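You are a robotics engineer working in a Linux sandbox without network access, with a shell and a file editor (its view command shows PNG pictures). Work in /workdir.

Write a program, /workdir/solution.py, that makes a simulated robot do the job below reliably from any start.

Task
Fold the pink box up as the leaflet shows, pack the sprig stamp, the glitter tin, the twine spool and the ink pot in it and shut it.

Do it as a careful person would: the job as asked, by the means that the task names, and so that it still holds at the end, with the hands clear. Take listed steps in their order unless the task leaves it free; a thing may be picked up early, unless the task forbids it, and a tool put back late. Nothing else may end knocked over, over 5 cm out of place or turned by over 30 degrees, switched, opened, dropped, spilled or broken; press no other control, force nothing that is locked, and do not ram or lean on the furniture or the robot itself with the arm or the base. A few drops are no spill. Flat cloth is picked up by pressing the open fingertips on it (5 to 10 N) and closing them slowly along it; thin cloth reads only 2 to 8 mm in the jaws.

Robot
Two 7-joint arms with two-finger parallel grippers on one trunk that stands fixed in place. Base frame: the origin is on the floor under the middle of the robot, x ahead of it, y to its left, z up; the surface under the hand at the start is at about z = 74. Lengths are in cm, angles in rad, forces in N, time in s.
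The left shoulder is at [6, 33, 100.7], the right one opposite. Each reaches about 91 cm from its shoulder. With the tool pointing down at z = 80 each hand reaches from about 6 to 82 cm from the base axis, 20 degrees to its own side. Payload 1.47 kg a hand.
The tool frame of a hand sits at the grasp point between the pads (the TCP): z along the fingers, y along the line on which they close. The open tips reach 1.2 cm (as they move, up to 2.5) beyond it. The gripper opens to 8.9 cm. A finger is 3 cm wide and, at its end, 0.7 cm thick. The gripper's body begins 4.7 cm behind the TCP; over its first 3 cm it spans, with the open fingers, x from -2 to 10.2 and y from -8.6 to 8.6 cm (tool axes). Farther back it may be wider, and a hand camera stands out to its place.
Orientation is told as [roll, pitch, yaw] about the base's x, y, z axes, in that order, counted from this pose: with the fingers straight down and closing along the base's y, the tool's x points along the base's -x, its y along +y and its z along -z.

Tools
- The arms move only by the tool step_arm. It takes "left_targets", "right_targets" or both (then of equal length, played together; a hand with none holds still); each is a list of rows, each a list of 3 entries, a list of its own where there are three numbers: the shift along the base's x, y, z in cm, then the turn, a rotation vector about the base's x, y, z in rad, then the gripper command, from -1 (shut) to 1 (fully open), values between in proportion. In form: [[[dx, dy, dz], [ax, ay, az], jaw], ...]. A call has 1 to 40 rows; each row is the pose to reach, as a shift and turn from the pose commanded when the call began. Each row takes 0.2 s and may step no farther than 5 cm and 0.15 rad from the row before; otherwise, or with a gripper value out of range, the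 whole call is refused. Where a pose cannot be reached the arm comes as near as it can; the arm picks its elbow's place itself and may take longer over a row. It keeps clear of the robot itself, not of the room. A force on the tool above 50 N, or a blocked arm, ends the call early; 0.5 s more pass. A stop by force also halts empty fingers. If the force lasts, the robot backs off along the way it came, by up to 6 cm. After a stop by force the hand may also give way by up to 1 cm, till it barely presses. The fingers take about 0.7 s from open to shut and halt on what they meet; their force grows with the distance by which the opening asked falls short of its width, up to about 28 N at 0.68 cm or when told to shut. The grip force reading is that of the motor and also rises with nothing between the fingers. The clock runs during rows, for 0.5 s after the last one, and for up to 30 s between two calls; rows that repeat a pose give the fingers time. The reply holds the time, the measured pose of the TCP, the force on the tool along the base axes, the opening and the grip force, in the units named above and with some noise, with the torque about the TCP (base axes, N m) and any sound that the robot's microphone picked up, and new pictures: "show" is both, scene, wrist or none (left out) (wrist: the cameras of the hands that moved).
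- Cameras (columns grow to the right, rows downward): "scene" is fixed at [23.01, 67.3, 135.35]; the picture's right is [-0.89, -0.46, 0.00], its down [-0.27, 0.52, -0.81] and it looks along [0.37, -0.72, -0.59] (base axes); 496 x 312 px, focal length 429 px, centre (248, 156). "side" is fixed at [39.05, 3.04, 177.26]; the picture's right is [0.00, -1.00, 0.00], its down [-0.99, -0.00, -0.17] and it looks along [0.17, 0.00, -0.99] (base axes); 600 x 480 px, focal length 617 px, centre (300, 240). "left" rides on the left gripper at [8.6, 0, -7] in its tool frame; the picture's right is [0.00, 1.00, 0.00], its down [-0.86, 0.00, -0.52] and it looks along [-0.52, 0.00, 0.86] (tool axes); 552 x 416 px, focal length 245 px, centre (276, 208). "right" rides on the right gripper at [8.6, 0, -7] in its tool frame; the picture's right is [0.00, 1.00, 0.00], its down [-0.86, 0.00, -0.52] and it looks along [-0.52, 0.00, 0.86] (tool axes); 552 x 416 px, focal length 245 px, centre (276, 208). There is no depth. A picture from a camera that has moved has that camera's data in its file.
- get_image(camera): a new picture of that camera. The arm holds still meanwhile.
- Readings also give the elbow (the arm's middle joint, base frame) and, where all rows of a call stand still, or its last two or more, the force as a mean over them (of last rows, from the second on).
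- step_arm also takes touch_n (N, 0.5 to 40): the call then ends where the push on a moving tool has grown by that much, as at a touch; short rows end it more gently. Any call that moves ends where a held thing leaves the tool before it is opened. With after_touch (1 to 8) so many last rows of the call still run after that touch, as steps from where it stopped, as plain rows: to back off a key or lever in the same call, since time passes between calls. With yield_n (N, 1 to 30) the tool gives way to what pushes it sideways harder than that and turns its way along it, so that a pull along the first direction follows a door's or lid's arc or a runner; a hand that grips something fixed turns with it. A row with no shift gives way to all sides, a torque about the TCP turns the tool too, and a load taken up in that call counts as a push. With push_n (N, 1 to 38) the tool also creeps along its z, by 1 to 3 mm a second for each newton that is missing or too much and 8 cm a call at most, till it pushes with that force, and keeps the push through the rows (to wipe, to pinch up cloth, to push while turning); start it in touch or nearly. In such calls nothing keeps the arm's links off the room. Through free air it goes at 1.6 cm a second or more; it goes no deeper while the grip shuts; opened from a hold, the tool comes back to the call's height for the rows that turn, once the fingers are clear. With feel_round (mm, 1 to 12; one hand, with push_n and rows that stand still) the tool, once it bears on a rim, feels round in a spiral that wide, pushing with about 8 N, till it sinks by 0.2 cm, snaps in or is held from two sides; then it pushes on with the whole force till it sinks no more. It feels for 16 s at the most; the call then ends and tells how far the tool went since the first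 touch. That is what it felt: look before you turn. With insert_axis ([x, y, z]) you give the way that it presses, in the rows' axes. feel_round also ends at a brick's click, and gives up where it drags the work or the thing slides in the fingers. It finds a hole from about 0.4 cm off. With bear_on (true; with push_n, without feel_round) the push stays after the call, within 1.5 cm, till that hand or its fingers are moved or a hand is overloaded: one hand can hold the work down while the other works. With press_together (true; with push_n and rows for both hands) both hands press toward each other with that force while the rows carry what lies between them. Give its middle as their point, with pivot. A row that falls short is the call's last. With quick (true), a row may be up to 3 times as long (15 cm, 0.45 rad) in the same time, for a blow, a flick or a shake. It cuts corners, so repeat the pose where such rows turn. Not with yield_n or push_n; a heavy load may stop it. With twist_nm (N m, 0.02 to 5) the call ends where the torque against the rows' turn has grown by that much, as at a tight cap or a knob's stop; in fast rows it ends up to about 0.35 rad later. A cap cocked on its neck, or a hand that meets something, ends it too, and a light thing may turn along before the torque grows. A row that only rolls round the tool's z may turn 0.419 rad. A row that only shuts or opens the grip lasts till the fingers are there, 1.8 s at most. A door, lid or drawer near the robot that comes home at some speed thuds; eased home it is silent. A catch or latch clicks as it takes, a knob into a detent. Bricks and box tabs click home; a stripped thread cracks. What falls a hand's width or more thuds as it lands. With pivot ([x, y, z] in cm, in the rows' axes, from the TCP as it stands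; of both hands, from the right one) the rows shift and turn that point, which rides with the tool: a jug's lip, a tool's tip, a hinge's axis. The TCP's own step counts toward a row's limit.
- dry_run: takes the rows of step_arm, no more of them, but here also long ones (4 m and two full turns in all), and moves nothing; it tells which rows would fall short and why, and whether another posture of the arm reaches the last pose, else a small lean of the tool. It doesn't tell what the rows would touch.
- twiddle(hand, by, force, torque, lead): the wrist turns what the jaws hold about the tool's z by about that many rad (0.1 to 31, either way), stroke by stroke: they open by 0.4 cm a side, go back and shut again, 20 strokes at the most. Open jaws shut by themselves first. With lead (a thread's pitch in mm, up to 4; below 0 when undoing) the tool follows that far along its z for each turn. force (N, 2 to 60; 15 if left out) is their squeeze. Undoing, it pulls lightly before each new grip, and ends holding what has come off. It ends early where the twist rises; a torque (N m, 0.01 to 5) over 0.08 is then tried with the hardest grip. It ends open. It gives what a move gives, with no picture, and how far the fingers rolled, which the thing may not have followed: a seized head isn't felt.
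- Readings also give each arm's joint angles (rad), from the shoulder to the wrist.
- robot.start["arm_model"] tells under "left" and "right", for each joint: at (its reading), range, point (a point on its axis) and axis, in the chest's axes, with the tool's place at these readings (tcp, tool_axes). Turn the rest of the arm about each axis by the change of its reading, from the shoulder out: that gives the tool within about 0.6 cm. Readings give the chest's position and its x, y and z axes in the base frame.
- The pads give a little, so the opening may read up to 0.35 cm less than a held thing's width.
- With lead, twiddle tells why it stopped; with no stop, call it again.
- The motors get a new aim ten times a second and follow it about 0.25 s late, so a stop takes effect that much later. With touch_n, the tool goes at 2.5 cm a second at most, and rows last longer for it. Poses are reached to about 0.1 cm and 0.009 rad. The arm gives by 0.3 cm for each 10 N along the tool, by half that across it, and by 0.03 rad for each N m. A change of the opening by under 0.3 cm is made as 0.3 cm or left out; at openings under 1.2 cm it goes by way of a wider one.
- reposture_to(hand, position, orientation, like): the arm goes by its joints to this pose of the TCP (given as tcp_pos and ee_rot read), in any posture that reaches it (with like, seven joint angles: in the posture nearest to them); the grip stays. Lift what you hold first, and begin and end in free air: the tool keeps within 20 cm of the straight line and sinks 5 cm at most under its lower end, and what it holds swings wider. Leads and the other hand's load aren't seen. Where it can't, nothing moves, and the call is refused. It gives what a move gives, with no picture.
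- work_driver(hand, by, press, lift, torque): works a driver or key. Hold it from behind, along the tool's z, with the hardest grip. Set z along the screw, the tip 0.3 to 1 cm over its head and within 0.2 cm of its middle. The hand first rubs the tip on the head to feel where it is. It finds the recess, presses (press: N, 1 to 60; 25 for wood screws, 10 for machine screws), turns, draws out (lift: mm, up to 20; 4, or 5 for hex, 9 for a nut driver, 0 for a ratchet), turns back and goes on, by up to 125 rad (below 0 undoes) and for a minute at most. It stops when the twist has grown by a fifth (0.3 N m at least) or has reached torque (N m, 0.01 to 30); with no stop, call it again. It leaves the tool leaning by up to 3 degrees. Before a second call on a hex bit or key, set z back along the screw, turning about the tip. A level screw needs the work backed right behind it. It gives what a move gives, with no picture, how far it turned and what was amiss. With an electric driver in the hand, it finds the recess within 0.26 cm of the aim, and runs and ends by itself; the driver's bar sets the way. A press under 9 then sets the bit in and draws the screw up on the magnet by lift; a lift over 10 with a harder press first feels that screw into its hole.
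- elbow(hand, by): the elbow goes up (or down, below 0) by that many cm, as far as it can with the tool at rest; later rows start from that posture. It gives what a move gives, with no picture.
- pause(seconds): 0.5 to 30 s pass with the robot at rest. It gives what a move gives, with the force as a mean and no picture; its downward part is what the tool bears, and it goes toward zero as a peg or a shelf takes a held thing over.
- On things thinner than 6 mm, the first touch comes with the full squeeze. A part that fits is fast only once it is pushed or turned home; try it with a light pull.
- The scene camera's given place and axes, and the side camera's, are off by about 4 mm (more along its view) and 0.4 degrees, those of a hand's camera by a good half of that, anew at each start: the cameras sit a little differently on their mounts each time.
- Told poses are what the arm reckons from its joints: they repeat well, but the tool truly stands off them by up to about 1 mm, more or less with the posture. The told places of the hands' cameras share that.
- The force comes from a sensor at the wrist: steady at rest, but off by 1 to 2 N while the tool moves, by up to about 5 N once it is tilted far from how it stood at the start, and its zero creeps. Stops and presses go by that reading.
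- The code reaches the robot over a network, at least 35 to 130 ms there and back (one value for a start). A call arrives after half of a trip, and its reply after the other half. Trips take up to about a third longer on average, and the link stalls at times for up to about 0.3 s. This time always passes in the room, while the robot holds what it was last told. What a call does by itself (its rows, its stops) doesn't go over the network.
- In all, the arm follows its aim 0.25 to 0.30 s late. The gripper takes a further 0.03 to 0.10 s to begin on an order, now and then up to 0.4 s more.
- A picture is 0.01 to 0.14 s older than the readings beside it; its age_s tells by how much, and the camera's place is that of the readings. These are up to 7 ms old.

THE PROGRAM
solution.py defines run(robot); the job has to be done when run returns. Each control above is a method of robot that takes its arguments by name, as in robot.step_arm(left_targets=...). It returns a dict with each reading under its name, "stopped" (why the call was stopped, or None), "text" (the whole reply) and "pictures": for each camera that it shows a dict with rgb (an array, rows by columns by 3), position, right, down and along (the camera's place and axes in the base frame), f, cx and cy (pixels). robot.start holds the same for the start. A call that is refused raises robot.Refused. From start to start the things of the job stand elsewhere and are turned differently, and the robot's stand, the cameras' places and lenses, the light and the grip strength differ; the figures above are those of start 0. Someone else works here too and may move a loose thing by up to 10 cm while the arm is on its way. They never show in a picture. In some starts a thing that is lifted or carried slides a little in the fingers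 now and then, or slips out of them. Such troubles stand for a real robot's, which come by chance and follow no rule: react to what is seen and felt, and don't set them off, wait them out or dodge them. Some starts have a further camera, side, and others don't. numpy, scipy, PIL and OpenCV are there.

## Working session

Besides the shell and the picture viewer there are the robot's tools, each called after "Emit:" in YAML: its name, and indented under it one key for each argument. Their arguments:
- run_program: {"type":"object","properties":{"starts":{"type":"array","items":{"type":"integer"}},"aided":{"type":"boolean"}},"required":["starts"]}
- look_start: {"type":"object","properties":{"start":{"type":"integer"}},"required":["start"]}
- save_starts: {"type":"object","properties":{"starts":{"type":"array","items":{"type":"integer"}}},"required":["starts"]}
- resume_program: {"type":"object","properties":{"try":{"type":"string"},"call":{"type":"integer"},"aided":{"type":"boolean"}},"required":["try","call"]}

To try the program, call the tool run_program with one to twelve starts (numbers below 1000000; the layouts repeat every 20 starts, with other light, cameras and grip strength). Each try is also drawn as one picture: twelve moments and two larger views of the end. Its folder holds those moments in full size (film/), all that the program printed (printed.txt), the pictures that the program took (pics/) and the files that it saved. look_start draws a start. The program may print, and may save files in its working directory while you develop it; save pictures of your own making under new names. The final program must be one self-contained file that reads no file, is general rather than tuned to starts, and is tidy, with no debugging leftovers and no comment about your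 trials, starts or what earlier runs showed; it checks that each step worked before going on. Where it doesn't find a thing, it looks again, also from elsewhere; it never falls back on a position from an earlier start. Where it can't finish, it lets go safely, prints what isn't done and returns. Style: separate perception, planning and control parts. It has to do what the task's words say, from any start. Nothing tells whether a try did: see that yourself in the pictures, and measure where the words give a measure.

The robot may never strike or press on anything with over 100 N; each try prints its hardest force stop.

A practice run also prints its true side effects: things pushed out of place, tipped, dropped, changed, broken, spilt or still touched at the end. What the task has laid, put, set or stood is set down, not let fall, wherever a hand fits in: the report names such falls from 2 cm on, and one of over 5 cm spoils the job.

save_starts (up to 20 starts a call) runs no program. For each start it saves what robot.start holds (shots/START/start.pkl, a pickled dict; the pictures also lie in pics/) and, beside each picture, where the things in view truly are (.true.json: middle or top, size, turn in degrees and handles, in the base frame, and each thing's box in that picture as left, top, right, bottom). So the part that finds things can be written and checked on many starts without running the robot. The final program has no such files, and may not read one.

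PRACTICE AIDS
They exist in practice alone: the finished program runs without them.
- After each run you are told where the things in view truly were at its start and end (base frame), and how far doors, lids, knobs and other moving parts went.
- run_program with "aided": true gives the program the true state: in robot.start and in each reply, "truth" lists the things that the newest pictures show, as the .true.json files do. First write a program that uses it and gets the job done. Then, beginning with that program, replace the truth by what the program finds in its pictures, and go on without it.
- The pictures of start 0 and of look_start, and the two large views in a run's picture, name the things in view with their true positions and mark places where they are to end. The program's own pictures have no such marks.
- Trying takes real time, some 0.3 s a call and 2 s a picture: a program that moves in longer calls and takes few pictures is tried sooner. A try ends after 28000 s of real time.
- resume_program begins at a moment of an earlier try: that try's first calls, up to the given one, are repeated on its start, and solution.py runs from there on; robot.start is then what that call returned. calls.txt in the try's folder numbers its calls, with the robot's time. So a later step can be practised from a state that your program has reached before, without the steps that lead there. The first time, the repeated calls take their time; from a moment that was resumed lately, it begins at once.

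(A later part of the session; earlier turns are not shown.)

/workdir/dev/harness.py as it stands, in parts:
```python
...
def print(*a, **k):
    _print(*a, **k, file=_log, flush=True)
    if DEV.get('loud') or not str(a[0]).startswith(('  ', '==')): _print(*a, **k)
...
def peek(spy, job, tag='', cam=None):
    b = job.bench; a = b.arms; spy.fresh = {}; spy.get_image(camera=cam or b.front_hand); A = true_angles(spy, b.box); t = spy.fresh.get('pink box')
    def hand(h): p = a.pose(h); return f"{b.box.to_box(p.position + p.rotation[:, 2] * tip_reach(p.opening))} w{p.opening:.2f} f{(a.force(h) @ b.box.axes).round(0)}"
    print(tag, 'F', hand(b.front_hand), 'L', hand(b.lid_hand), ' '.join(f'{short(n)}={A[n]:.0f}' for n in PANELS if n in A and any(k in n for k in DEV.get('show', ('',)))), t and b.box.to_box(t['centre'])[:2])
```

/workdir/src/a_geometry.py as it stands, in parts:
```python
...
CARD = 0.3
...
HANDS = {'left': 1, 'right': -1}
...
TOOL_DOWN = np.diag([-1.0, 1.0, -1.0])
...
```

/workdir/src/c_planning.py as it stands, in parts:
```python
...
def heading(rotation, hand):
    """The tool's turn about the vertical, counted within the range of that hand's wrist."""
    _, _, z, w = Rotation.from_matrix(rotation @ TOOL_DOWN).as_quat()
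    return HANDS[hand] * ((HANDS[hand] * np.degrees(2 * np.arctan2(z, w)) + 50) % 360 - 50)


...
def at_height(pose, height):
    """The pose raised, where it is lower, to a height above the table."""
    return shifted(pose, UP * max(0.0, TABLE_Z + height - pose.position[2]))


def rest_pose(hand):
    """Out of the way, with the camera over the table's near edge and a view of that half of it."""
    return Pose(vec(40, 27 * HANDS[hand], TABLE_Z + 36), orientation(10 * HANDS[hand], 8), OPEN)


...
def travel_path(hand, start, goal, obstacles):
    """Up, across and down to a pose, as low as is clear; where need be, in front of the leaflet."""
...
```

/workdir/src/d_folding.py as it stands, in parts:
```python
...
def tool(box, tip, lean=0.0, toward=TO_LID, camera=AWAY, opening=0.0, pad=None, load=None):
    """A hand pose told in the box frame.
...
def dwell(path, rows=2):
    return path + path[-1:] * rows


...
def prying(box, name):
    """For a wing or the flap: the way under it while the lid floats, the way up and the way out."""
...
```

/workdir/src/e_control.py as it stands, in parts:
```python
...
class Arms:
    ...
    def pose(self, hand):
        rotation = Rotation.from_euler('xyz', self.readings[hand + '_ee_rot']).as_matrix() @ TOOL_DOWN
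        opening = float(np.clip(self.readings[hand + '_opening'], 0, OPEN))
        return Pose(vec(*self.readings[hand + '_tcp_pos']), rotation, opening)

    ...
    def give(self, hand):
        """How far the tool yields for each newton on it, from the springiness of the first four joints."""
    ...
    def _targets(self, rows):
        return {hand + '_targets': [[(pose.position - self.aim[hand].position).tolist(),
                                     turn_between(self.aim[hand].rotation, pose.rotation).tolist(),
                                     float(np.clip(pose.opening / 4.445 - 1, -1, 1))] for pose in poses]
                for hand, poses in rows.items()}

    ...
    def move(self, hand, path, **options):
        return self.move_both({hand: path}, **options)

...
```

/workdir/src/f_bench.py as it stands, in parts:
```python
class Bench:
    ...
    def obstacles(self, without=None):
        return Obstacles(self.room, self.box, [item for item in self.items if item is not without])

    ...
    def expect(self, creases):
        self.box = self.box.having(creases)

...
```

```bash
cd /workdir; cat dev/harness.py dev/st.sh dev/ov.py dev/q.py dev/load.py dev/build.sh
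```

```text
# ---------------- development harness (not part of the final program) ----------------
import pickle, os, json, traceback, time
np.set_printoptions(precision=2, suppress=True, linewidth=200)
_log = open('log.txt', 'a'); _print = print
def print(*a, **k):
    _print(*a, **k, file=_log, flush=True)
    if DEV.get('loud') or not str(a[0]).startswith(('  ', '==')): _print(*a, **k)
class Spy:
    def __init__(s, r, n0=0):
        s.r = r; s.start = dict(r.start); s.Refused = r.Refused; s.n = n0; s.truth = {}; s.fresh = {}; s.k = 0; s.t = 0; s.tries = 0
        if 'arm_model' not in s.start: s.start['arm_model'] = pickle.load(open('/workdir/shots/1/start.pkl', 'rb'))['arm_model']; s.start['pictures'] = dict.fromkeys(('left', 'right', 'scene'))
        for t in r.start.get('truth') or []: s.truth[t['name']] = t
    def __getattr__(s, name):
        if name.startswith('__') or name == 'r': raise AttributeError(name)
        f = getattr(s.r, name)
        def call(**k):
            try: rep = f(**k)
            except s.Refused as e: s.n += 1; print(f'   [{s.n}] {name} REFUSED', str(e)[:200]); raise
            s.n += 1; s.t = rep.get('time_s', s.t)
            if name == 'get_image':
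                for t in rep.get('truth') or []: s.truth[t['name']] = t; s.fresh[t['name']] = t
                s.pic = rep['pictures'][k['camera']]
            ex = ' | '.join(l for l in rep['text'].split('\n') if not l.startswith(('time_s', 'left_', 'right_', 'chest', 'truth', 'left joints', 'right joints')) and 'as much as was asked' not in l)
            if name == 'dry_run':
                if DEV.get('dry'): print('   dry:', ex[:260])
            elif name == 'reposture_to': print(f'   [{s.n}] reposture', k['hand'], np.array(rep[k['hand'] + '_joint angles']), ex[:100])
            elif name != 'get_image' and ex.strip(): print(f'   [{s.n}] {ex[:260]}')
            return rep
        return call
def short(n): return n.replace('near ', 'N').replace('far ', 'F').replace('front ear', 'fe').replace('back ear', 'be').replace(' ', '_')
def true_angles(spy, box):
    out = {}
    for n, t in spy.fresh.items():
        if 'now' in t and n.startswith('pink box'):
            k = n[9:].replace('lid wing', 'wing').replace('lid flap', 'flap')
            if k.split()[0] in ('left', 'right'): k = ('far ' if box.to_box(t['pivot'])[0] > 0 else 'near ') + k.split(' ', 1)[1]
            out[k] = t['now']
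    return out
def compare(spy, box, names=()):
    t = spy.truth.get('pink box'); s = ''
    if t and 'pink box' in spy.fresh: s = f"err uv {box.to_box(t['centre'])[:2] * -1} yaw {wrap(box['yaw'] - 90 - t['yaw']):.1f}"
    A = true_angles(spy, box)
    s += ' ' + ' '.join(f"{short(n)}={box[n]:.0f}/" + (f'{A[n]:.0f}' if n in A else '?') for n in PANELS if n in names or (n in A and abs(A[n] - box[n]) > 6))
    return s
def install(spy):
    def keep(box, k0):
        for k in range(k0 + 1, spy.k + 1): pickle.dump((box.values, box.handed), open(f'f{k:03d}.pkl', 'wb'))
    oview, olook, osurvey, ocal, opick = Eyes.view, Bench.look, Bench.survey, Bench.calibrate, Carrier.pick
    def view(self, name):
        v = oview(self, name); spy.k += 1
        if DEV.get('keep', True):
            with open(f'v{spy.k:03d}.pkl', 'wb') as f: pickle.dump(dict(name=name, pic={**spy.pic, 'rgb': np.asarray(spy.pic['rgb'], np.uint8)}, rd={k: x for k, x in self.arms.readings.items() if k not in ('pictures', 'text', 'truth')}, truth=dict(spy.fresh), n=spy.n, **state(spy.job)), f)
        return v
    def look(self, hands, *a, **k):
        creases = [n for o in a for n in o[0]]
        spy.fresh = {}; k0 = spy.k
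        try: fit = olook(self, hands, *a, **k)
        except Setback as e: print(f'  look v{spy.k} FAILED', e, compare(spy, self.box, creases or ())); raise
        print(f'  look v{spy.k} c{spy.n} {"F" if hands == self.front_hand else "L"} ag {fit.agreement:.2f} sd {max(fit.spread["x"], fit.spread["y"]):.2f}', compare(spy, self.box, creases or ()), *(f'±{fit.spread[n]:.0f}' for n in creases or ()))
        keep(self.box, k0); return fit
    def survey(self, *a, **k):
        creases = [n for o in a for n in o[0]]
        spy.fresh = {}; k0 = spy.k; r = osurvey(self, *a, **k); keep(self.box, k0)
        def e(i):
            t = spy.truth.get(i.name); return f'{i.name.split()[1][:3]}{i.position[:2].round()}' + (f'e{np.linalg.norm(i.position[:2] - t["centre"][:2]):.1f}' if t else '') + f'/{i.score:.2f}'
        print(f'  survey v{spy.k} box {self.box.origin[:2].round(1)} {self.box["yaw"]:.1f}', compare(spy, self.box, creases or ()), *(map(e, self.items) if spy.step in (0, 5) else ())); return r
    def calibrate(self):
        spy.fresh = {}; k0 = spy.k; ocal(self); keep(self.box, k0); print(f'  calib v{spy.k}', compare(spy, self.box), *(self.eyes.cameras[h].mount for h in HANDS), 'edge %.1f ends %.0f %.0f' % self.room[:3], self.room.leaflet.origin[:2])
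    def pick(self, hand, item, *a, **k):
        i, g = opick(self, hand, item, *a, **k); t = spy.truth.get(i.name)
        print(f'  pick v{spy.k} {hand} {i.name} {i.position[:2]} yaw {g.yaw:.0f} tilt {g.tilt:.0f} w {self.arms.pose(hand).opening:.2f}', t and i.position[:2] - t['centre'][:2]); return i, g
    Eyes.view, Bench.look, Bench.survey, Bench.calibrate, Carrier.pick = view, look, survey, calibrate, pick
def state(job):
    b = job.bench
    return dict(room=b.room and (b.room[:3], b.room.leaflet.origin, b.room.leaflet.axes), box=(b.box.values, b.box.handed), items=[tuple(i) for i in b.items],
                cams={n: (c.mount, c.white) for n, c in b.eyes.cameras.items()}, packed=b.packed, sounds=b.arms.sounds, aim={h: tuple(p) for h, p in b.arms.aim.items()})
def restore(job, S):
    b = job.bench
    if S['room']:
        lf = Leaflet(0, 0, 0); lf.origin, lf.axes = S['room'][1:]; b.room = Room(*S['room'][0], lf)
    b.box = Box(*S['box']); b.items = [Item(*i) for i in S['items']]
    for n, (m, w) in S['cams'].items(): c = b.eyes.cameras.setdefault(n, Camera()); c.mount, c.white = m, w
    b.packed = S['packed']; b.arms.sounds = S['sounds']; b.arms.aim = {h: Pose(*p) for h, p in S['aim'].items()}
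def run(robot):
    S = DEV.get('state') and pickle.load(open(DEV['state'], 'rb'))
    spy = Spy(robot, S['n'] if S else 0); job = spy.job = Job(spy); install(spy); steps = Job.steps
    if S: restore(job, S)
    if S and 'index' not in S:
        job.bench.box = Box(*pickle.load(open(DEV['state'][:-8] + 'f' + DEV['state'][-7:], 'rb'))); spy.step = -1
    if DEV.get('snippet'):
        try: exec(open(DEV['snippet']).read(), dict(globals(), job=job, spy=spy, bench=job.bench, arms=job.bench.arms, folder=job.folder, F=job.bench.front_hand, L=job.bench.lid_hand))
        except Exception: print(traceback.format_exc()[-900:])
        if 'then' not in DEV: return
    first = DEV.get('then', S['index'] if S and 'index' in S else 0)
    def wrapped(self):
        def wrap_step(i, title, f):
            def g():
                if not os.path.exists(f's{i}.pkl'):
                    job.bench.arms.wait(0.5); pickle.dump(dict(index=i, n=spy.n, **state(job)), open(f's{i}.pkl', 'wb'))
                spy.tries += 1
                if i > DEV.get('last', 99) or spy.tries > i - first + 1 + DEV.get('retries', 99): raise SystemExit
                spy.step = i; print(f'== {i} {title} (call {spy.n}, t {spy.t:.0f})'); return f()
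            return g
        return [(t, wrap_step(i, t, f), *rest) for i, (t, f, *rest) in enumerate(steps(self))][first:]
    Job.steps = wrapped
    try: job.run()
    except SystemExit: pass
    except Exception: print(traceback.format_exc()[-900:])
    print(f'end call {spy.n} t {spy.t:.0f} views {spy.k}')
def peek(spy, job, tag='', cam=None):
    b = job.bench; a = b.arms; spy.fresh = {}; spy.get_image(camera=cam or b.front_hand); A = true_angles(spy, b.box); t = spy.fresh.get('pink box')
    def hand(h): p = a.pose(h); return f"{b.box.to_box(p.position + p.rotation[:, 2] * tip_reach(p.opening))} w{p.opening:.2f} f{(a.force(h) @ b.box.axes).round(0)}"
    print(tag, 'F', hand(b.front_hand), 'L', hand(b.lid_hand), ' '.join(f'{short(n)}={A[n]:.0f}' for n in PANELS if n in A and any(k in n for k in DEV.get('show', ('',)))), t and b.box.to_box(t['centre'])[:2])
#!/bin/bash
# st.sh run start step [maxlines]: short log of one step
cd /workdir; sed -n "/^== $3/,/^== $(($3+1))/p" runs/$1_start$2/log.txt | grep -v "reposture\|row 1$" | sed -E 's/ ±.*//; s/front_wall/a/g; s/wall_top/b/g; s/inner_wall/c/g; s/back_wall/bw/g; s/err uv //; s/^(== .) [a-z ]*/\1 /; s/Could not [a-z ]* yet/!!/; s/; the commanded pose.*//; s/  look //; s/ sd [0-9.]+//; s/ +/ /g; s/approached as far as the arm can//' | cut -c1-${W:-150} | head -${4:-60}
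# ov.py run cols width k1 k2 ... : saved views with the box estimate that followed them
exec(open('/workdir/dev/load.py').read())
import os
r=sys.argv[1]; cols,w,*ks=map(int,sys.argv[2:]); ims=[]
for k in ks:
    S=saved(r,k); b=S['box']
    for j in range(k+1,k+7):
        if not os.path.exists(f'{rundir(r)}/v{j:03d}.pkl'): break
    F=f'{rundir(r)}/f{k:03d}.pkl'
    if os.path.exists(F): b=Box(*pickle.load(open(F,'rb')))
    ims.append(overlay(S['view'],S['pic'],b if b['x'] else None,S['room'],[Item(*i) for i in S['items']]))
sheet(ims,cols,w,labels=ks)
# q.py run:start hand k0 k1 : joint angles at saved views
exec(open('/workdir/dev/load.py').read())
r,h,a,b=sys.argv[1:]
for k in range(int(a),int(b)+1):
    d=pickle.load(open(f'{rundir(r)}/v{k:03d}.pkl','rb')); x=d['rd']
    print(k,d['n'],np.array(x[h+'_joint angles']),np.array(x[h+'_tcp_pos']).round(0),round(heading(pose_of(x,h).rotation,h)))
import glob,json,pickle,sys,time
for f in sorted(glob.glob('/workdir/src/*.py')): exec(compile(open(f).read(),f,'exec'))
np.set_printoptions(precision=2,suppress=True,linewidth=200)
from PIL import Image
def pose_of(rd,h): return Pose(np.array(rd[h+'_tcp_pos']),Rotation.from_euler('xyz',rd[h+'_ee_rot']).as_matrix()@TOOL_DOWN,max(0,rd[h+'_opening']))
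def view_of(pic,rd,name,cam): return View(pic,cam,pose_of(rd,name) if name in HANDS else None,[pose_of(rd,h) for h in HANDS if h!=name])
def truth_of(s):
    T={}
    for f in glob.glob(f'/workdir/shots/{s}/pics/*.true.json'):
        for t in json.load(open(f))['things']: T[t['name']]=t
    return T
def rundir(r):
    r,_,s=str(r).partition(':'); return glob.glob(f'/workdir/runs/{int(r):03d}_start{s or chr(42)}')[0]
def saved(r,k,cams=None):
    S=pickle.load(open(f'{rundir(r)}/v{k:03d}.pkl','rb')); c=(cams or {}).get(S['name'])
    if c is None: c=Camera(); c.mount,c.white=S['cams'][S['name']]
    S['view']=view_of(S['pic'],S['rd'],S['name'],c); S['box']=Box(*S['box'])
    if S['room']:
        lf=Leaflet(0,0,0); lf.origin,lf.axes=S['room'][1:]; S['room']=Room(*S['room'][0],lf)
    return S
def overlay(view,pic,box=None,room=None,items=(),k=2):
    im=cv2.resize(np.asarray(pic['rgb'],np.uint8),None,fx=k,fy=k,interpolation=cv2.INTER_CUBIC)
    m=cv2.resize(view.clear.astype(np.uint8),None,fx=k,fy=k,interpolation=0); cv2.drawContours(im,cv2.findContours(m,cv2.RETR_LIST,2)[0],-1,(255,255,0),1)
    eye,ax=view.placement()
    def poly(P,c):
        for a,b in zip(P,np.roll(P,-1,0)):
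            q=a+(b-a)*np.linspace(0,1,12)[:,None]; q=q[(q-eye)@ax[:,2]>1]
            if len(q)>1: cv2.polylines(im,[np.round(((view.pixels(q)+.5)*k-.5)*8).astype(np.int32)],False,c,1,cv2.LINE_AA,3)
    if box:
        for P in box.outlines(eye).values(): poly(P,(0,60,255))
    if room: poly(room.leaflet.board(),(0,160,0))
    for s in items:
        P=footprint(ITEMS[s.name],s.yaw)+s.position+UP*ITEMS[s.name].height; poly(P[cv2.convexHull(view.pixels(P).astype(np.float32),returnPoints=False).ravel()],(0,160,0))
    return im
def sheet(ims,cols,w,out='/workdir/v/m.png',labels=None):
    ims=[cv2.resize(i,(w,int(w*416/552)),interpolation=cv2.INTER_AREA) for i in ims]
    for i,l in zip(ims,labels or []): cv2.putText(i,str(l),(4,18),0,.6,(255,255,0),2)
    ims+=[ims[0]*0]*(-len(ims)%cols)
    Image.fromarray(np.vstack([np.hstack(ims[i:i+cols]) for i in range(0,len(ims),cols)])).save(out)
#!/bin/bash
# build.sh final | build.sh "dict(state=..., last=..)"
cd /workdir
cat src/*.py > solution.py
if [ "$1" != final ]; then echo -e "\nDEV = ${1:-dict()}" >> solution.py; cat dev/harness.py >> solution.py; fi
python3 -m py_compile solution.py && wc -l solution.py
```

```bash
cd /workdir; echo "--- 3"; dev/st.sh 062 3 3 40; echo "--- 7"; dev/st.sh 062 7 2 45; echo "--- 16"; dev/st.sh 062 16 6 30
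```

```text
--- 3
== 3 (call 218, t 554)
 survey v46 box [54.2 -4. ] 91.2 [ 0.06 -0.21] yaw 0.2 bw=0/? flap=-2/0 Fwing=0/? Nwing=-1/0
v47 c222 F ag 0.97 [-0.01 -0.34] yaw 0.3 
 survey v49 box [54.2 -4.3] 90.9 [ 0.01 -0.16] yaw -0.1 bw=8/?
v50 c233 L ag 1.00 [0.05 0.15] yaw -0.4 bw=7/9
 [235] stops so far: 1, the hardest at 50 N | stopped in row 12 (right hand): the force on the tool passed its limit at 50 N (the readings are from af
!!: stopped in row 12 (right hand): the force on the tool passed its limit at 50 N (the readings are from after the stop)
 [236] stops so far: 1, the hardest at 50 N
 [237] stops so far: 1, the hardest at 50 N
 [238] left hand out of reach, : row 1 | stops so far: 1, the hardest at 50 N
== 3 (call 239, t 610)
 survey v52 box [54.5 -5. ] 92.4 [-0.01 -0.22] yaw -0.6 bw=6/? flap=-6/0 Fwing=21/? Nwing=-6/0
 [242] stops so far: 1, the hardest at 50 N
v53 c243 F ag 0.99 [-0.1 -0.38] yaw -0.2 
 [244] stops so far: 1, the hardest at 50 N
 [245] stops so far: 1, the hardest at 50 N
 [246] stops so far: 1, the hardest at 50 N
 [247] stops so far: 1, the hardest at 50 N
 [248] stops so far: 1, the hardest at 50 N
 [249] stops so far: 1, the hardest at 50 N
 survey v55 box [54.5 -5.4] 92.7 [-0.01 -0.15] yaw -0.3 bw=8/?
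 [252] stops so far: 1, the hardest at 50 N
 [253] stops so far: 1, the hardest at 50 N
 [254] stops so far: 1, the hardest at 50 N
v56 c255 L ag 0.99 [-0.01 -0.04] yaw -0.4 base=12/? bw=0/9 Fwing=11/15
!!: the far wing does not come up
 [256] stops so far: 1, the hardest at 50 N
 [257] stops so far: 1, the hardest at 50 N
== 3 (call 257, t 669)
 survey v58 box [54.5 -5.3] 92.7 [ 0. -0.14] yaw -0.3 bw=8/? flap=-6/0 Fwing=23/15 Nwing=-4/0
 [260] stops so far: 1, the hardest at 50 N
 [261] stops so far: 1, the hardest at 50 N
 [262] stops so far: 1, the hardest at 50 N
v59 c263 L ag 0.99 [-0. -0.08] yaw -0.4 base=10/? bw=0/9 Fwing=12/15
!!: the far wing does not come up
 [264] stops so far: 1, the hardest at 50 N
 [265] stops so far: 1, the hardest at 50 N
== 3 (call 265, t 698)
 survey v61 box [54.5 -5.4] 92.7 [-0. -0.15] yaw -0.3 bw=8/? flap=-4/0 Fwing=25/15 Nwing=-5/0
 [268] stops so far: 1, the hardest at 50 N
--- 7
== 2 (call 138, t 327)
 survey v31 box [39.8 6.7] 269.1 [-0. 0.03] yaw 0.1 a=2/0 b=-3/-0 c=-3/-0 Fside=-0/? Nside=-0/-0
v32 c143 L ag 0.99 [-0.03 0.01] yaw -0.0 
v33 c146 F ag 1.00 [-0.08 -0.05] yaw -0.3 Fside=1/0
v34 c151 F ag 0.99 [-0.02 0.11] yaw 0.4 Nside=2/0
v35 c156 F ag 0.99 [-0.03 0.17] yaw -0.4 a=3/0 b=-1/-0 c=-2/-0 Fside=51/52 Nside=52/53
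v36 c165 F ag 0.99 [-0.07 0.13] yaw -0.3 a=3/0 b=2/4 c=-1/-1 Fside=51/52 Nside=52/53
v37 c174 F ag 0.99 [-0.02 0.16] yaw -0.3 a=25/21 b=10/20 c=4/1 Fside=51/52 Nside=52/53
v38 c176 F ag 1.00 [-0.12 0.16] yaw 0.3 b=10/20 Nside=52/53
v39 c182 L ag 1.00 [-0.19 -0.01] yaw -0.0 b=10/20 Fside=54/52 Nside=93/92
v40 c186 F ag 1.00 [-0.12 0.12] yaw -0.9 b=10/20 Fside=49/52
v41 c191 F ag 0.98 [0.05 0.13] yaw -0.7 a=24/21 b=11/20 c=4/1 Fside=92/92 Nside=91/92
v42 c196 F ag 0.98 [0.02 0.26] yaw -0.3 a=50/51 b=47/44 c=44/52 Fside=97/92 Nside=91/92
 [203] heard: click, click
 [209] right hand out of reach, : row 2 (row 2: joint 7 at its end (1 is at the shoulder); short by 1.7 cm and 0.087 rad)
 [210] right hand out of reach, : row 1 (row 1: joint 7 at its end (1 is at the shoulder); short by 2.2 cm and 0.105 rad)
 [211] right hand out of reach, : row 1 (row 1: joint 6, 7 at its end (1 is at the shoulder); short by 2.2 cm and 0.105 rad)
 [212] right hand out of reach, : row 1 (row 1: joint 6, 7 at its end (1 is at the shoulder); short by 2.2 cm and 0.105 rad)
 [213] right hand out of reach, : row 1 (row 1: joint 6, 7 at its end (1 is at the shoulder); short by 2.2 cm and 0.105 rad)
 [214] right hand out of reach, : row 1 (row 1: joint 6, 7 at its end (1 is at the shoulder); short by 2.2 cm and 0.105 rad)
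 [215] right hand out of reach, : row 1 (row 1: joint 6, 7 at its end (1 is at the shoulder); short by 2.2 cm and 0.105 rad)
 [216] right hand out of reach, : row 1 (row 1: joint 6, 7 at its end (1 is at the shoulder); short by 2.2 cm and 0.105 rad)
 [217] right hand out of reach, : row 1 (row 1: joint 6, 7 at its end (1 is at the shoulder); short by 2.2 cm and 0.105 rad)
 [218] right hand out of reach, : row 1 (row 1: joint 6, 7 at its end (1 is at the shoulder); short by 2.2 cm and 0.105 rad)
 [219] right hand out of reach, : row 1 (row 1: joint 6, 7 at its end (1 is at the shoulder); short by 2.2 cm and 0.105 rad)
!!: a hand does not reach that far
 [221] right hand out of reach, : row 1 (row 1: joint 6, 7 at its end (1 is at the shoulder); short by 2.1 cm and 0.14 rad)
 [222] right hand out of reach, : row 1 (row 1: joint 6, 7 at its end (1 is at the shoulder); short by 2.0 cm and 0.14 rad)
 [223] right hand out of reach, : row 1 (row 1: joint 6, 7 at its end (1 is at the shoulder); short by 2.0 cm and 0.14 rad)
 [224] right hand out of reach, : row 1 (row 1: joint 6, 7 at its end (1 is at the shoulder); short by 2.0 cm and 0.14 rad)
 [225] right hand out of reach, : row 1 (row 1: joint 6, 7 at its end (1 is at the shoulder); short by 2.0 cm and 0.14 rad)
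 [226] right hand out of reach, : row 1 (row 1: joint 6, 7 at its end (1 is at the shoulder); short by 2.0 cm and 0.14 rad)
 [227] right hand out of reach, : row 1 (row 1: joint 6, 7 at its end (1 is at the shoulder); short by 2.0 cm and 0.14 rad)
 [228] right hand out of reach, : row 1 (row 1: joint 6, 7 at its end (1 is at the shoulder); short by 2.0 cm and 0.14 rad)
 [229] right hand out of reach, : row 1 (row 1: joint 6, 7 at its end (1 is at the shoulder); short by 2.0 cm and 0.14 rad)
 [230] right hand out of reach, : row 1 (row 1: joint 6, 7 at its end (1 is at the shoulder); short by 2.0 cm and 0.14 rad)
 [231] right hand out of reach, : row 1 (row 1: joint 6, 7 at its end (1 is at the shoulder); short by 2.0 cm and 0.14 rad)
While drawing back: a hand does not reach that far
 [233] right hand out of reach, : row 1 (row 1: joint 6, 7 at its end (1 is at the shoulder); short by 2.0 cm and 0.14 rad)
 [234] right hand out of reach, : row 1 (row 1: joint 6, 7 at its end (1 is at the shoulder); short by 2.0 cm and 0.14 rad)
 [235] right hand out of reach, : row 1 (row 1: joint 6, 7 at its end (1 is at the shoulder); short by 2.0 cm and 0.14 rad)
 [236] right hand out of reach, : row 1 (row 1: joint 6, 7 at its end (1 is at the shoulder); short by 2.0 cm and 0.14 rad)
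 [237] right hand out of reach, : row 1 (row 1: joint 6, 7 at its end (1 is at the shoulder); short by 2.0 cm and 0.14 rad)
 [238] right hand out of reach, : row 1 (row 1: joint 6, 7 at its end (1 is at the shoulder); short by 2.0 cm and 0.14 rad)
 [239] right hand out of reach, : row 1 (row 1: joint 6, 7 at its end (1 is at the shoulder); short by 2.0 cm and 0.14 rad)
--- 16
== 6 (call 461, t 952)
 survey v101 box [54.9 4.5] 270.7 [-0.02 -0.16] yaw 0.7 bw=39/? lid=3/0 flap=34/42
v102 c465 F ag 0.99 [-0.04 -0. ] yaw -0.3 bw=41/43 lid=2/?
v103 c473 F ag 0.99 [0.05 0.02] yaw 0.4 lid=70/69 flap=34/32
v104 c476 F ag 0.99 [-0.08 -0.08] yaw -0.6 lid=83/83 flap=96/91
 survey v106 box [55.1 6.3] 270.2 [-0.08 -0.18] yaw 0.2 bw=86/? lid=88/94 flap=61/85
!!: the lid has not stayed shut
== 6 (call 484, t 1015)
 survey v108 box [55.1 6.3] 270.3 [-0.06 -0.18] yaw 0.3 bw=85/? lid=94/94 flap=64/85
v109 c488 F ag 0.97 [-0.05 -0.15] yaw 0.0 flap=64/85
!!: the fingers did not close on the front wall
== 6 (call 491, t 1032)
 survey v111 box [55.6 6.8] 270.5 [-0.04 -0.14] yaw 0.5 bw=86/? lid=89/95 flap=61/83
v112 c495 F ag 0.94 [-0.05 -0.33] yaw 0.2 lid=89/95 flap=61/83
!!: the fingers did not close on the front wall
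end call 498 t 1050 views 112
```

```bash
cd /workdir
sed -i "s/and 'as much as was asked' not in l)/and 'as much as was asked' not in l and not l.startswith('stops so far'))/" dev/harness.py
ls runs/062_start3 | grep -v pkl; ls runs/062_start3/film; sed -n '228,240p' runs/062_start3/calls.txt | cut -c1-250; grep -n "235\]" runs/062_start3/log.txt | cut -c1-400; python3 dev/q.py 62:3 right 46 53;  python3 dev/q.py 62:3 left 46 53; python3 dev/q.py 62:7 right 38 42
```

```text
calls.txt
film
film.png
log.txt
pics
printed.txt
solution.py
00_0s.png
01_23s.png
02_59s.png
03_88s.png
04_113s.png
05_144s.png
06_215s.png
07_268s.png
08_349s.png
09_443s.png
10_629s.png
11_727s.png
228 583.6 s step_arm
229 583.8 s get_image
230 583.9 s get_image
231 590.2 s step_arm
232 594.0 s step_arm
233 594.2 s get_image
234 596.5 s step_arm
235 599.3 s step_arm
236 601.6 s step_arm
237 607.5 s step_arm
238 609.3 s elbow
239 610.5 s reposture_to
240 610.6 s get_image
54:   [235] stops so far: 1, the hardest at 50 N | stopped in row 12 (right hand): the force on the tool passed its limit at 50 N (the readings are from after the stop); the commanded pose is now the measured one
46 220 [ 0.2  -0.33 -0.04  1.97  0.03  1.63 -2.81] [ 40. -27. 110.] -10
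47 222 [ 0.22  0.29  0.21  1.93 -0.07  0.93  0.44] [ 54. -12.  88.] -179
48 229 [ 0.16 -0.33 -0.01  1.97  0.04  1.63 -2.82] [ 40. -27. 110.] -10
49 230 [ 0.16 -0.33 -0.01  1.97  0.04  1.63 -2.82] [ 40. -27. 110.] -10
50 233 [0.45 0.65 0.26 1.74 0.73 0.52 0.01] [54. 12. 82.] -179
51 240 [ 0.07 -0.33  0.06  1.98  0.07  1.63 -2.85] [ 40. -27. 110.] -10
52 241 [ 0.07 -0.33  0.06  1.98  0.07  1.63 -2.85] [ 40. -27. 110.] -10
53 243 [ 0.11  0.29  0.3   1.94 -0.11  0.93  0.42] [ 55. -13.  88.] -177
46 220 [ 0.2  -0.32 -0.04  1.96  0.03  1.64 -2.81] [ 40.  27. 110.] 10
47 222 [ 0.2  -0.32 -0.04  1.96  0.03  1.64 -2.81] [ 40.  27. 110.] 10
48 229 [ 0.2  -0.32 -0.04  1.96  0.03  1.64 -2.81] [ 40.  27. 110.] 10
49 230 [ 0.2  -0.32 -0.04  1.96  0.03  1.64 -2.81] [ 40.  27. 110.] 10
50 233 [ 2.17 -1.25 -1.82  1.63 -0.47  0.97 -2.89] [66. 23. 86.] 1
51 240 [ 0.2  -0.33 -0.04  1.97  0.03  1.63 -2.81] [ 40.  27. 110.] 10
52 241 [ 0.2  -0.33 -0.04  1.97  0.03  1.63 -2.81] [ 40.  27. 110.] 10
53 243 [ 0.2  -0.33 -0.04  1.97  0.03  1.63 -2.8 ] [ 40.  27. 110.] 10
38 176 [ 0.56  0.31  0.12  2.4   1.54  0.43 -0.77] [40. -1. 76.] -181
39 182 [ 0.33  0.09  0.47  2.38 -0.36  0.56  2.68] [39. -1. 84.] -271
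40 186 [ 0.36  0.22  0.41  2.39 -0.52  0.46  2.81] [39. -1. 80.] -271
41 191 [ 0.24  0.33  0.51  2.26 -0.25  0.61  2.52] [40. -1. 78.] -271
42 196 [ 0.24  0.33  0.51  2.26 -0.25  0.61  2.52] [40. -1. 78.] -271
```

```bash
cd /workdir; python3 dev/ov.py 62:3 2 552 50 51 52 56
```

```text
(no output)
```

View /workdir/v/m.png

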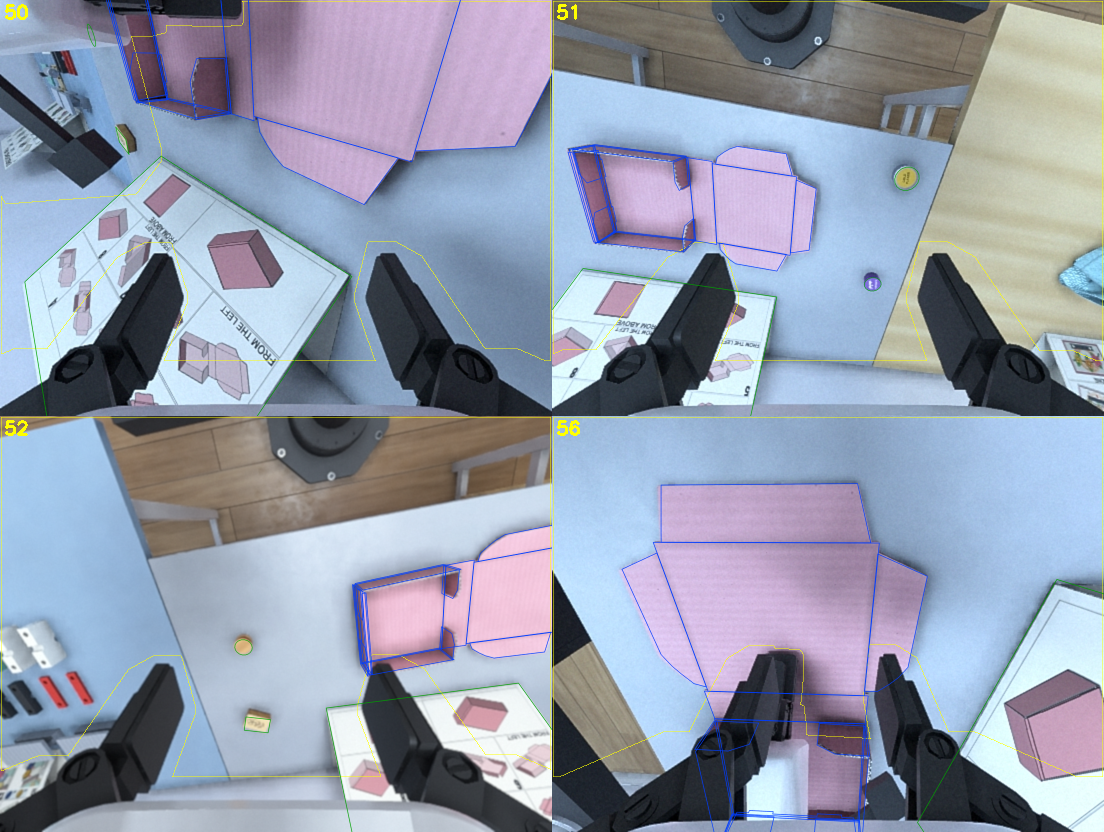

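```bash
cd /workdir; cat > dev/x.py <<'E'
box = bench.box
print('L pose', arms.pose(L).position, 'aim', arms.aim[L].position)
arms.move(L, dwell(prying(box, 'far wing')[0], 1))
peek(spy, job, 'under', 'left')
for z in (3.0, 1.8, 1.2, 0.7, 0.3, 0.0):
    arms.move(F, [tool(box, (0, 18, CARD + 0.17 + z), lean=35)] * 3)
    peek(spy, job, f'z{z}', 'scene')
for f in (7, 15):
    arms.move(F, [tool(box, (0, 18, CARD + 0.17), lean=35, load=(0, 0, f))] * 3)
    peek(spy, job, f'f{f}', 'scene')
print(arms.give(F), arms.readings['left_elbow'], arms.readings['right_elbow'])
E
dev/build.sh "dict(state='/workdir/runs/062_start3/v050.pkl', snippet='/workdir/dev/x.py', loud=True, show=('wing','back wall'))"
```

```text
2142 solution.py
```

Emit:
resume_program:
  try: "062_start3"
  call: 233
  aided: true

```text
start 3: the program ran to its end; ended at 608 s after 18 calls; force stops 0; side effects: kit box lid is still touched; kit box right dust is still touched; picture: runs/063_start3/film.png
truly, at the start (base frame, cm): pink box middle [48.9, 0.7, 74.1], turned 9.0 degrees; sprig stamp middle [74.0, -37.1, 75.1], turned 151.0 degrees; pink box inside top [48.8, 0.9, 74.3], turned 9.0 degrees; glitter tin middle [68.0, 3.6, 75.0], turned -170.0 degrees; twine spool middle [54.7, -28.9, 75.0], turned -58.0 degrees; ink pot middle [71.4, 31.8, 75.0], turned 12.0 degrees; pink box back wall middle [47.2, 11.0, 74.1], turned to -0.0 degrees (shut 90.0, open 0.0); pink box lid middle [45.6, 20.8, 74.1], turned to 0.0 degrees (shut 90.0, open 0.0); pink box left back ear middle [36.5, 9.2, 74.1], turned to 0.0 degrees (shut 90.0, open 0.0); pink box left lid wing middle [35.8, 19.5, 74.1], turned to 0.0 degrees (shut 90.0, open 0.0); pink box right back ear middle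 [58.0, 12.7, 74.1], turned to 0.0 degrees (shut 90.0, open 0.0); pink box right lid wing middle [55.4, 22.6, 74.1], turned to 0.0 degrees (shut 90.0, open 0.0); pink box left side middle [38.1, -1.0, 74.1], turned to 0.0 degrees (shut 90.0, open 0.0); pink box lid flap middle [44.1, 30.1, 74.1], turned to 0.0 degrees (shut 90.0, open 0.0); pink box right side middle [59.6, 2.4, 74.1], turned to 0.0 degrees (shut 90.0, open 0.0); pink box left front ear middle [39.8, -11.6, 74.1], turned to -0.0 degrees (shut 90.0, open 0.0)
truly, at the end (base frame, cm): pink box middle [54.1, -4.1, 75.3], turned 0.0 degrees; sprig stamp middle [74.0, -37.1, 75.1], turned 151.0 degrees; pink box inside top [54.1, -3.9, 75.4], turned 0.0 degrees; glitter tin middle [42.0, 41.6, 75.0], turned -170.0 degrees; twine spool middle [54.2, -35.7, 75.0], turned -57.0 degrees; ink pot middle [66.0, 41.5, 75.1], turned 12.0 degrees; pink box lid middle [53.9, 16.2, 74.5], turned to 2.6 degrees (shut 90.0, open 0.0); pink box right lid wing middle [63.6, 16.5, 75.3], turned to 28.4 degrees (shut 90.0, open 0.0); pink box back wall middle [54.0, 6.3, 74.1], turned to 7.9 degrees (shut 90.0, open 0.0); pink box right back ear middle [60.2, 4.3, 76.4], turned to 83.3 degrees (shut 90.0, open 0.0); pink box left back ear middle [47.9, 4.1, 76.4], turned to 86.1 degrees (shut 90.0, open 0.0); pink box left lid wing middle [44.0, 16.4, 74.5], turned to 0.2 degrees (shut 90.0, open 0.0); pink box lid flap middle [53.9, 25.6, 74.9], turned to 0.0 degrees (shut 90.0, open 0.0); pink box right side middle [62.8, -3.7, 77.5], turned to 89.1 degrees (shut 90.0, open 0.0); pink box left side middle [45.4, -3.8, 77.5], turned to 89.1 degrees (shut 90.0, open 0.0); pink box inner wall middle [54.1, -11.1, 78.6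], turned to 89.3 degrees (shut 90.0, open 0.0)
truly, parts that move: pink box back wall turns from 90 (shut) to 0 (open) degrees: -0 at the start, -0.1 to 27 on the way, 7.9 at the end; pink box lid turns from 90 (shut) to 0 (open) degrees: 0 at the start, -0.6 to 7.8 on the way, 2.6 at the end; pink box left back ear turns from 90 (shut) to 0 (open) degrees: 0 at the start, 0 to 151.6 on the way, 86.1 at the end; pink box left lid wing turns from 90 (shut) to 0 (open) degrees: 0 at the start, 0 to 0.2 on the way, 0.2 at the end; pink box right back ear turns from 90 (shut) to 0 (open) degrees: 0 at the start, 0 to 149.2 on the way, 83.3 at the end; pink box right lid wing turns from 90 (shut) to 0 (open) degrees: 0 at the start, 0 to 28.4 on the way, 28.4 at the end; pink box left side turns from 90 (shut) to 0 (open) degrees: 0 at the start, 0 to 92.1 on the way, 89.1 at the end; pink box lid flap turns from 90 (shut) to 0 (open) degrees: 0 at the start, 0 to 0 on the way, 0 at the end
L pose [65.97 22.68 85.97] aim [66.05 22.63 85.99]
under F [-0.13 17.72  5.95] w0.00 f[-1. -1. -0.] L [12.18 21.24  3.88] w8.88 f[ 1. -0.  0.] back_wall=9 Fwing=0 Nwing=0 [-0.05 -0.15]
z3.0 F [-0.02 18.01  3.44] w0.00 f[-1. -1. -0.] L [12.21 21.15  3.88] w8.88 f[ 1. -0.  0.] back_wall=9 Fwing=0 Nwing=0 [-0.05 -0.15]
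z1.8 F [ 0.02 18.03  2.22] w0.00 f[-1. -1. -0.] L [12.21 21.13  3.88] w8.88 f[ 1. -0.  0.] back_wall=9 Fwing=0 Nwing=0 [-0.05 -0.15]
z1.2 F [ 0.06 18.02  1.76] w0.00 f[-1. -1.  2.] L [12.22 21.17  3.9 ] w8.88 f[ 1. -0. -1.] back_wall=8 Fwing=2 Nwing=0 [-0.05 -0.15]
z0.7 F [ 0.07 18.06  1.38] w0.00 f[-3. -2.  4.] L [12.22 21.16  3.87] w8.88 f[ 2.  0. -2.] back_wall=8 Fwing=5 Nwing=0 [-0.15 -0.05]
z0.3 F [ 0.05 18.06  1.23] w0.00 f[-3. -3.  7.] L [12.22 21.16  3.84] w8.88 f[ 2.  1. -4.] back_wall=8 Fwing=7 Nwing=0 [-0.05 -0.05]
z0.0 F [ 0.08 18.09  1.17] w0.00 f[-4. -4. 10.] L [12.23 21.17  3.83] w8.88 f[ 2.  1. -5.] back_wall=8 Fwing=10 Nwing=0 [-0.05 -0.05]
f7 F [ 0.08 18.12  1.03] w0.00 f[-4. -3. 15.] L [12.21 21.21  3.75] w8.88 f[ 3.  1. -6.] back_wall=8 Fwing=14 Nwing=0 [-0.05 -0.05]
f15 F [ 0.16 18.04  0.66] w0.00 f[-1. -0. 17.] L [12.21 21.24  3.71] w8.88 f[ 3.  2. -6.] back_wall=8 Fwing=28 Nwing=0 [-0.15 -0.15]
[[ 0.09 -0.03  0.02]
 [-0.03  0.08  0.02]
 [ 0.02  0.02  0.08]] [28.4, 52.29, 103.72] [27.3, -21.7, 118.2]
```

```bash
cd /workdir; sed -n '196,210p' runs/062_start7/calls.txt | tr '\n' ';'; cat > dev/x.py <<'E'
for h in HANDS: print(h, np.array(arms.readings[h + '_joint angles']), arms.pose(h).position, heading(arms.pose(h).rotation, h)); arms.aim[h] = arms.pose(h)
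bench.expect(folder.TRAY)
way = travel_path(L, arms.aim[L], rest_pose(L), bench.obstacles())
print(len(way), spy.dry_run(**arms._targets({L: way}))['text'])
print(spy.dry_run(**arms._targets({L: [at_height(arms.aim[L], 34)]}))['text'])
print(spy.dry_run(**arms._targets({F: travel_path(F, arms.aim[F], rest_pose(F), bench.obstacles())}))['text'])
arms.move(L, [at_height(arms.aim[L], 34)])
print(np.array(arms.readings[L + '_joint angles']))
g = rest_pose(L)
r = spy.reposture_to(hand=L, position=g.position.tolist(), orientation=Rotation.from_matrix(g.rotation @ TOOL_DOWN).as_euler('xyz').tolist(), like=arms.EASY_POSTURE)
print(r['text'][:900])
E
dev/build.sh "dict(state='/workdir/runs/062_start7/v042.pkl', snippet='/workdir/dev/x.py', loud=True)"
```

```text
196 482.9 s get_image;197 491.9 s step_arm;198 493.3 s step_arm;199 494.9 s step_arm;200 496.5 s step_arm;201 502.5 s step_arm;202 506.8 s step_arm;203 508.0 s step_arm;204 509.1 s step_arm;205 510.5 s step_arm;206 512.3 s step_arm;207 513.9 s step_arm;208 516.5 s step_arm;209 518.0 s step_arm;210 518.8 s step_arm;2142 solution.py
```

Emit:
resume_program:
  try: "062_start7"
  call: 208
  aided: true

```text
start 7: the program ran to its end; ended at 527 s after 5 calls; force stops 0; side effects: none; picture: runs/064_start7/film.png
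truly, at the start (base frame, cm): pink box middle [39.0, -2.5, 74.1], turned 173.0 degrees; sprig stamp middle [56.5, 0.8, 75.1], turned 175.0 degrees; pink box inside top [39.0, -2.7, 74.3], turned 173.0 degrees; glitter tin middle [60.8, 34.0, 75.0], turned -115.0 degrees; twine spool middle [52.6, -20.1, 75.0], turned 68.0 degrees; ink pot middle [45.7, 31.7, 75.0], turned 129.0 degrees; pink box inner wall middle [41.0, 12.9, 74.1], turned to 0.0 degrees (shut 90.0, open 0.0); pink box wall top middle [40.6, 10.4, 74.1], turned to -0.0 degrees (shut 90.0, open 0.0); pink box front wall middle [40.3, 7.8, 74.1], turned to -0.0 degrees (shut 90.0, open 0.0); pink box left front ear middle [51.2, 6.7, 74.1], turned to -0.0 degrees (shut 90.0, open 0.0); pink box back wall middle [37.7, -12.8, 74.1], turned to -0.0 degrees (shut 90.0, open 0.0); pink box right front ear middle [29.5, 9.5, 74.1], turned to -0.0 degrees (shut 90.0, open 0.0); pink box right back ear middle [26.9, -11.4, 74.1], turned to 0.0 degrees (shut 90.0, open 0.0); pink box lid middle [36.5, -22.7, 74.1], turned to 0.0 degrees (shut 90.0, open 0.0); pink box left back ear middle [48.5, -14.2, 74.1], turned to 0.0 degrees (shut 90.0, open 0.0); pink box right side middle [28.2, -1.1, 74.1], turned to 0.0 degrees (shut 90.0, open 0.0)
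truly, at the end (base frame, cm): pink box middle [40.1, 6.6, 74.2], turned 179.0 degrees; sprig stamp middle [39.7, 38.7, 75.1], turned 172.0 degrees; pink box inside top [40.1, 6.4, 74.3], turned 179.0 degrees; glitter tin middle [60.8, 34.0, 75.0], turned -115.0 degrees; twine spool middle [64.6, -26.9, 75.0], turned 67.0 degrees; ink pot middle [50.3, 35.9, 75.1], turned 129.0 degrees; pink box wall top middle [40.2, 14.5, 78.6], turned to 93.1 degrees (shut 90.0, open 0.0); pink box left front ear middle [46.0, 14.4, 76.4], turned to 89.6 degrees (shut 90.0, open 0.0); pink box front wall middle [40.2, 14.8, 76.4], turned to 89.4 degrees (shut 90.0, open 0.0); pink box inner wall middle [40.2, 14.1, 76.4], turned to 86.0 degrees (shut 90.0, open 0.0); pink box left side middle [48.8, 6.5, 76.4], turned to 89.5 degrees (shut 90.0, open 0.0); pink box right front ear middle [34.4, 14.5, 76.4], turned to 89.6 degrees (shut 90.0, open 0.0); pink box right side middle [31.5, 6.7, 76.4], turned to 89.5 degrees (shut 90.0, open 0.0); pink box left back ear middle [46.2, -1.3, 76.4], turned to 89.5 degrees (shut 90.0, open 0.0); pink box right back ear middle [33.9, -1.2, 76.4], turned to 89.0 degrees (shut 90.0, open 0.0); pink box back wall middle [40.0, -3.8, 74.2], turned to -0.1 degrees (shut 90.0, open 0.0)
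truly, parts that move: pink box inner wall turns from 90 (shut) to 0 (open) degrees: 0 at the start, -1.5 to 111.5 on the way, 86 at the end; pink box wall top turns from 90 (shut) to 0 (open) degrees: -0 at the start, -0 to 94.6 on the way, 93.1 at the end; pink box front wall turns from 90 (shut) to 0 (open) degrees: -0 at the start, -0 to 90.2 on the way, 89.4 at the end; pink box left front ear turns from 90 (shut) to 0 (open) degrees: -0 at the start, -0 to 151.2 on the way, 89.6 at the end; pink box back wall turns from 90 (shut) to 0 (open) degrees: -0 at the start, -0.3 to -0 on the way, -0.1 at the end; pink box right front ear turns from 90 (shut) to 0 (open) degrees: -0 at the start, -0 to 151.3 on the way, 89.6 at the end; pink box right back ear turns from 90 (shut) to 0 (open) degrees: 0 at the start, 0 to 149.3 on the way, 89 at the end; pink box lid turns from 90 (shut) to 0 (open) degrees: 0 at the start, 0 to 0.1 on the way, 0.1 at the end
left [ 0.55  0.03 -0.1   2.36 -0.    0.75  0.44] [44.67 14.36 85.44] 179.50784910201165
right [-1.14  0.63  2.21  2.8   1.63 -0.57 -2.5 ] [33.03 -8.92 88.1 ] -84.78209004203717
11 right hand would fall short: row 2, 3, 4, 5, 6, 7, 8, 9, 10, 11 (row 2: joint 7 at its end (1 is at the shoulder); short by 1.7 cm and 0.087 rad; another posture of the arm reaches the last pose)
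every row is in reach
every row is in reach
[-0.88  0.92  2.4   2.24  2.11 -1.25 -3.05]
   [201] reposture right [ 0.2  -0.33 -0.04  1.98  0.03  1.63 -2.81] 
time_s: 526.6
left_tcp_pos: [44.67, 14.37, 85.44]
left_ee_rot: [-0.003, 0.002, 3.133]
left_wrist_force: [0.3, -0.1, -0.3]
left_moment: [0.02, 0.05, 0.01]
left_opening: 3.0
left_grasp_force: 0.1
left_joint angles: [0.546, 0.033, -0.096, 2.356, -0.002, 0.752, 0.443]
left_elbow: [11.59, 30.21, 129.82]
right_tcp_pos: [39.99, -27.04, 109.97]
right_ee_rot: [0.002, 0.136, -0.174]
right_wrist_force: [-0.6, 0.4, 0.1]
right_moment: [-0.06, -0.08, -0.01]
right_opening: 0.0
right_grasp_force: 19.3
right_joint angles: [0.195, -0.333, -0.042, 1.976, 0.031, 1.627, -2.812]
right_elbow: [1.5, -34.1, 130.09]
chest position: [0.01, -0.01, 100.71]
chest axes: [[1.0, 0.0, 0.0], [0.0, 1.0, 0.0], [0.0, 0.0, 1.0]]
```

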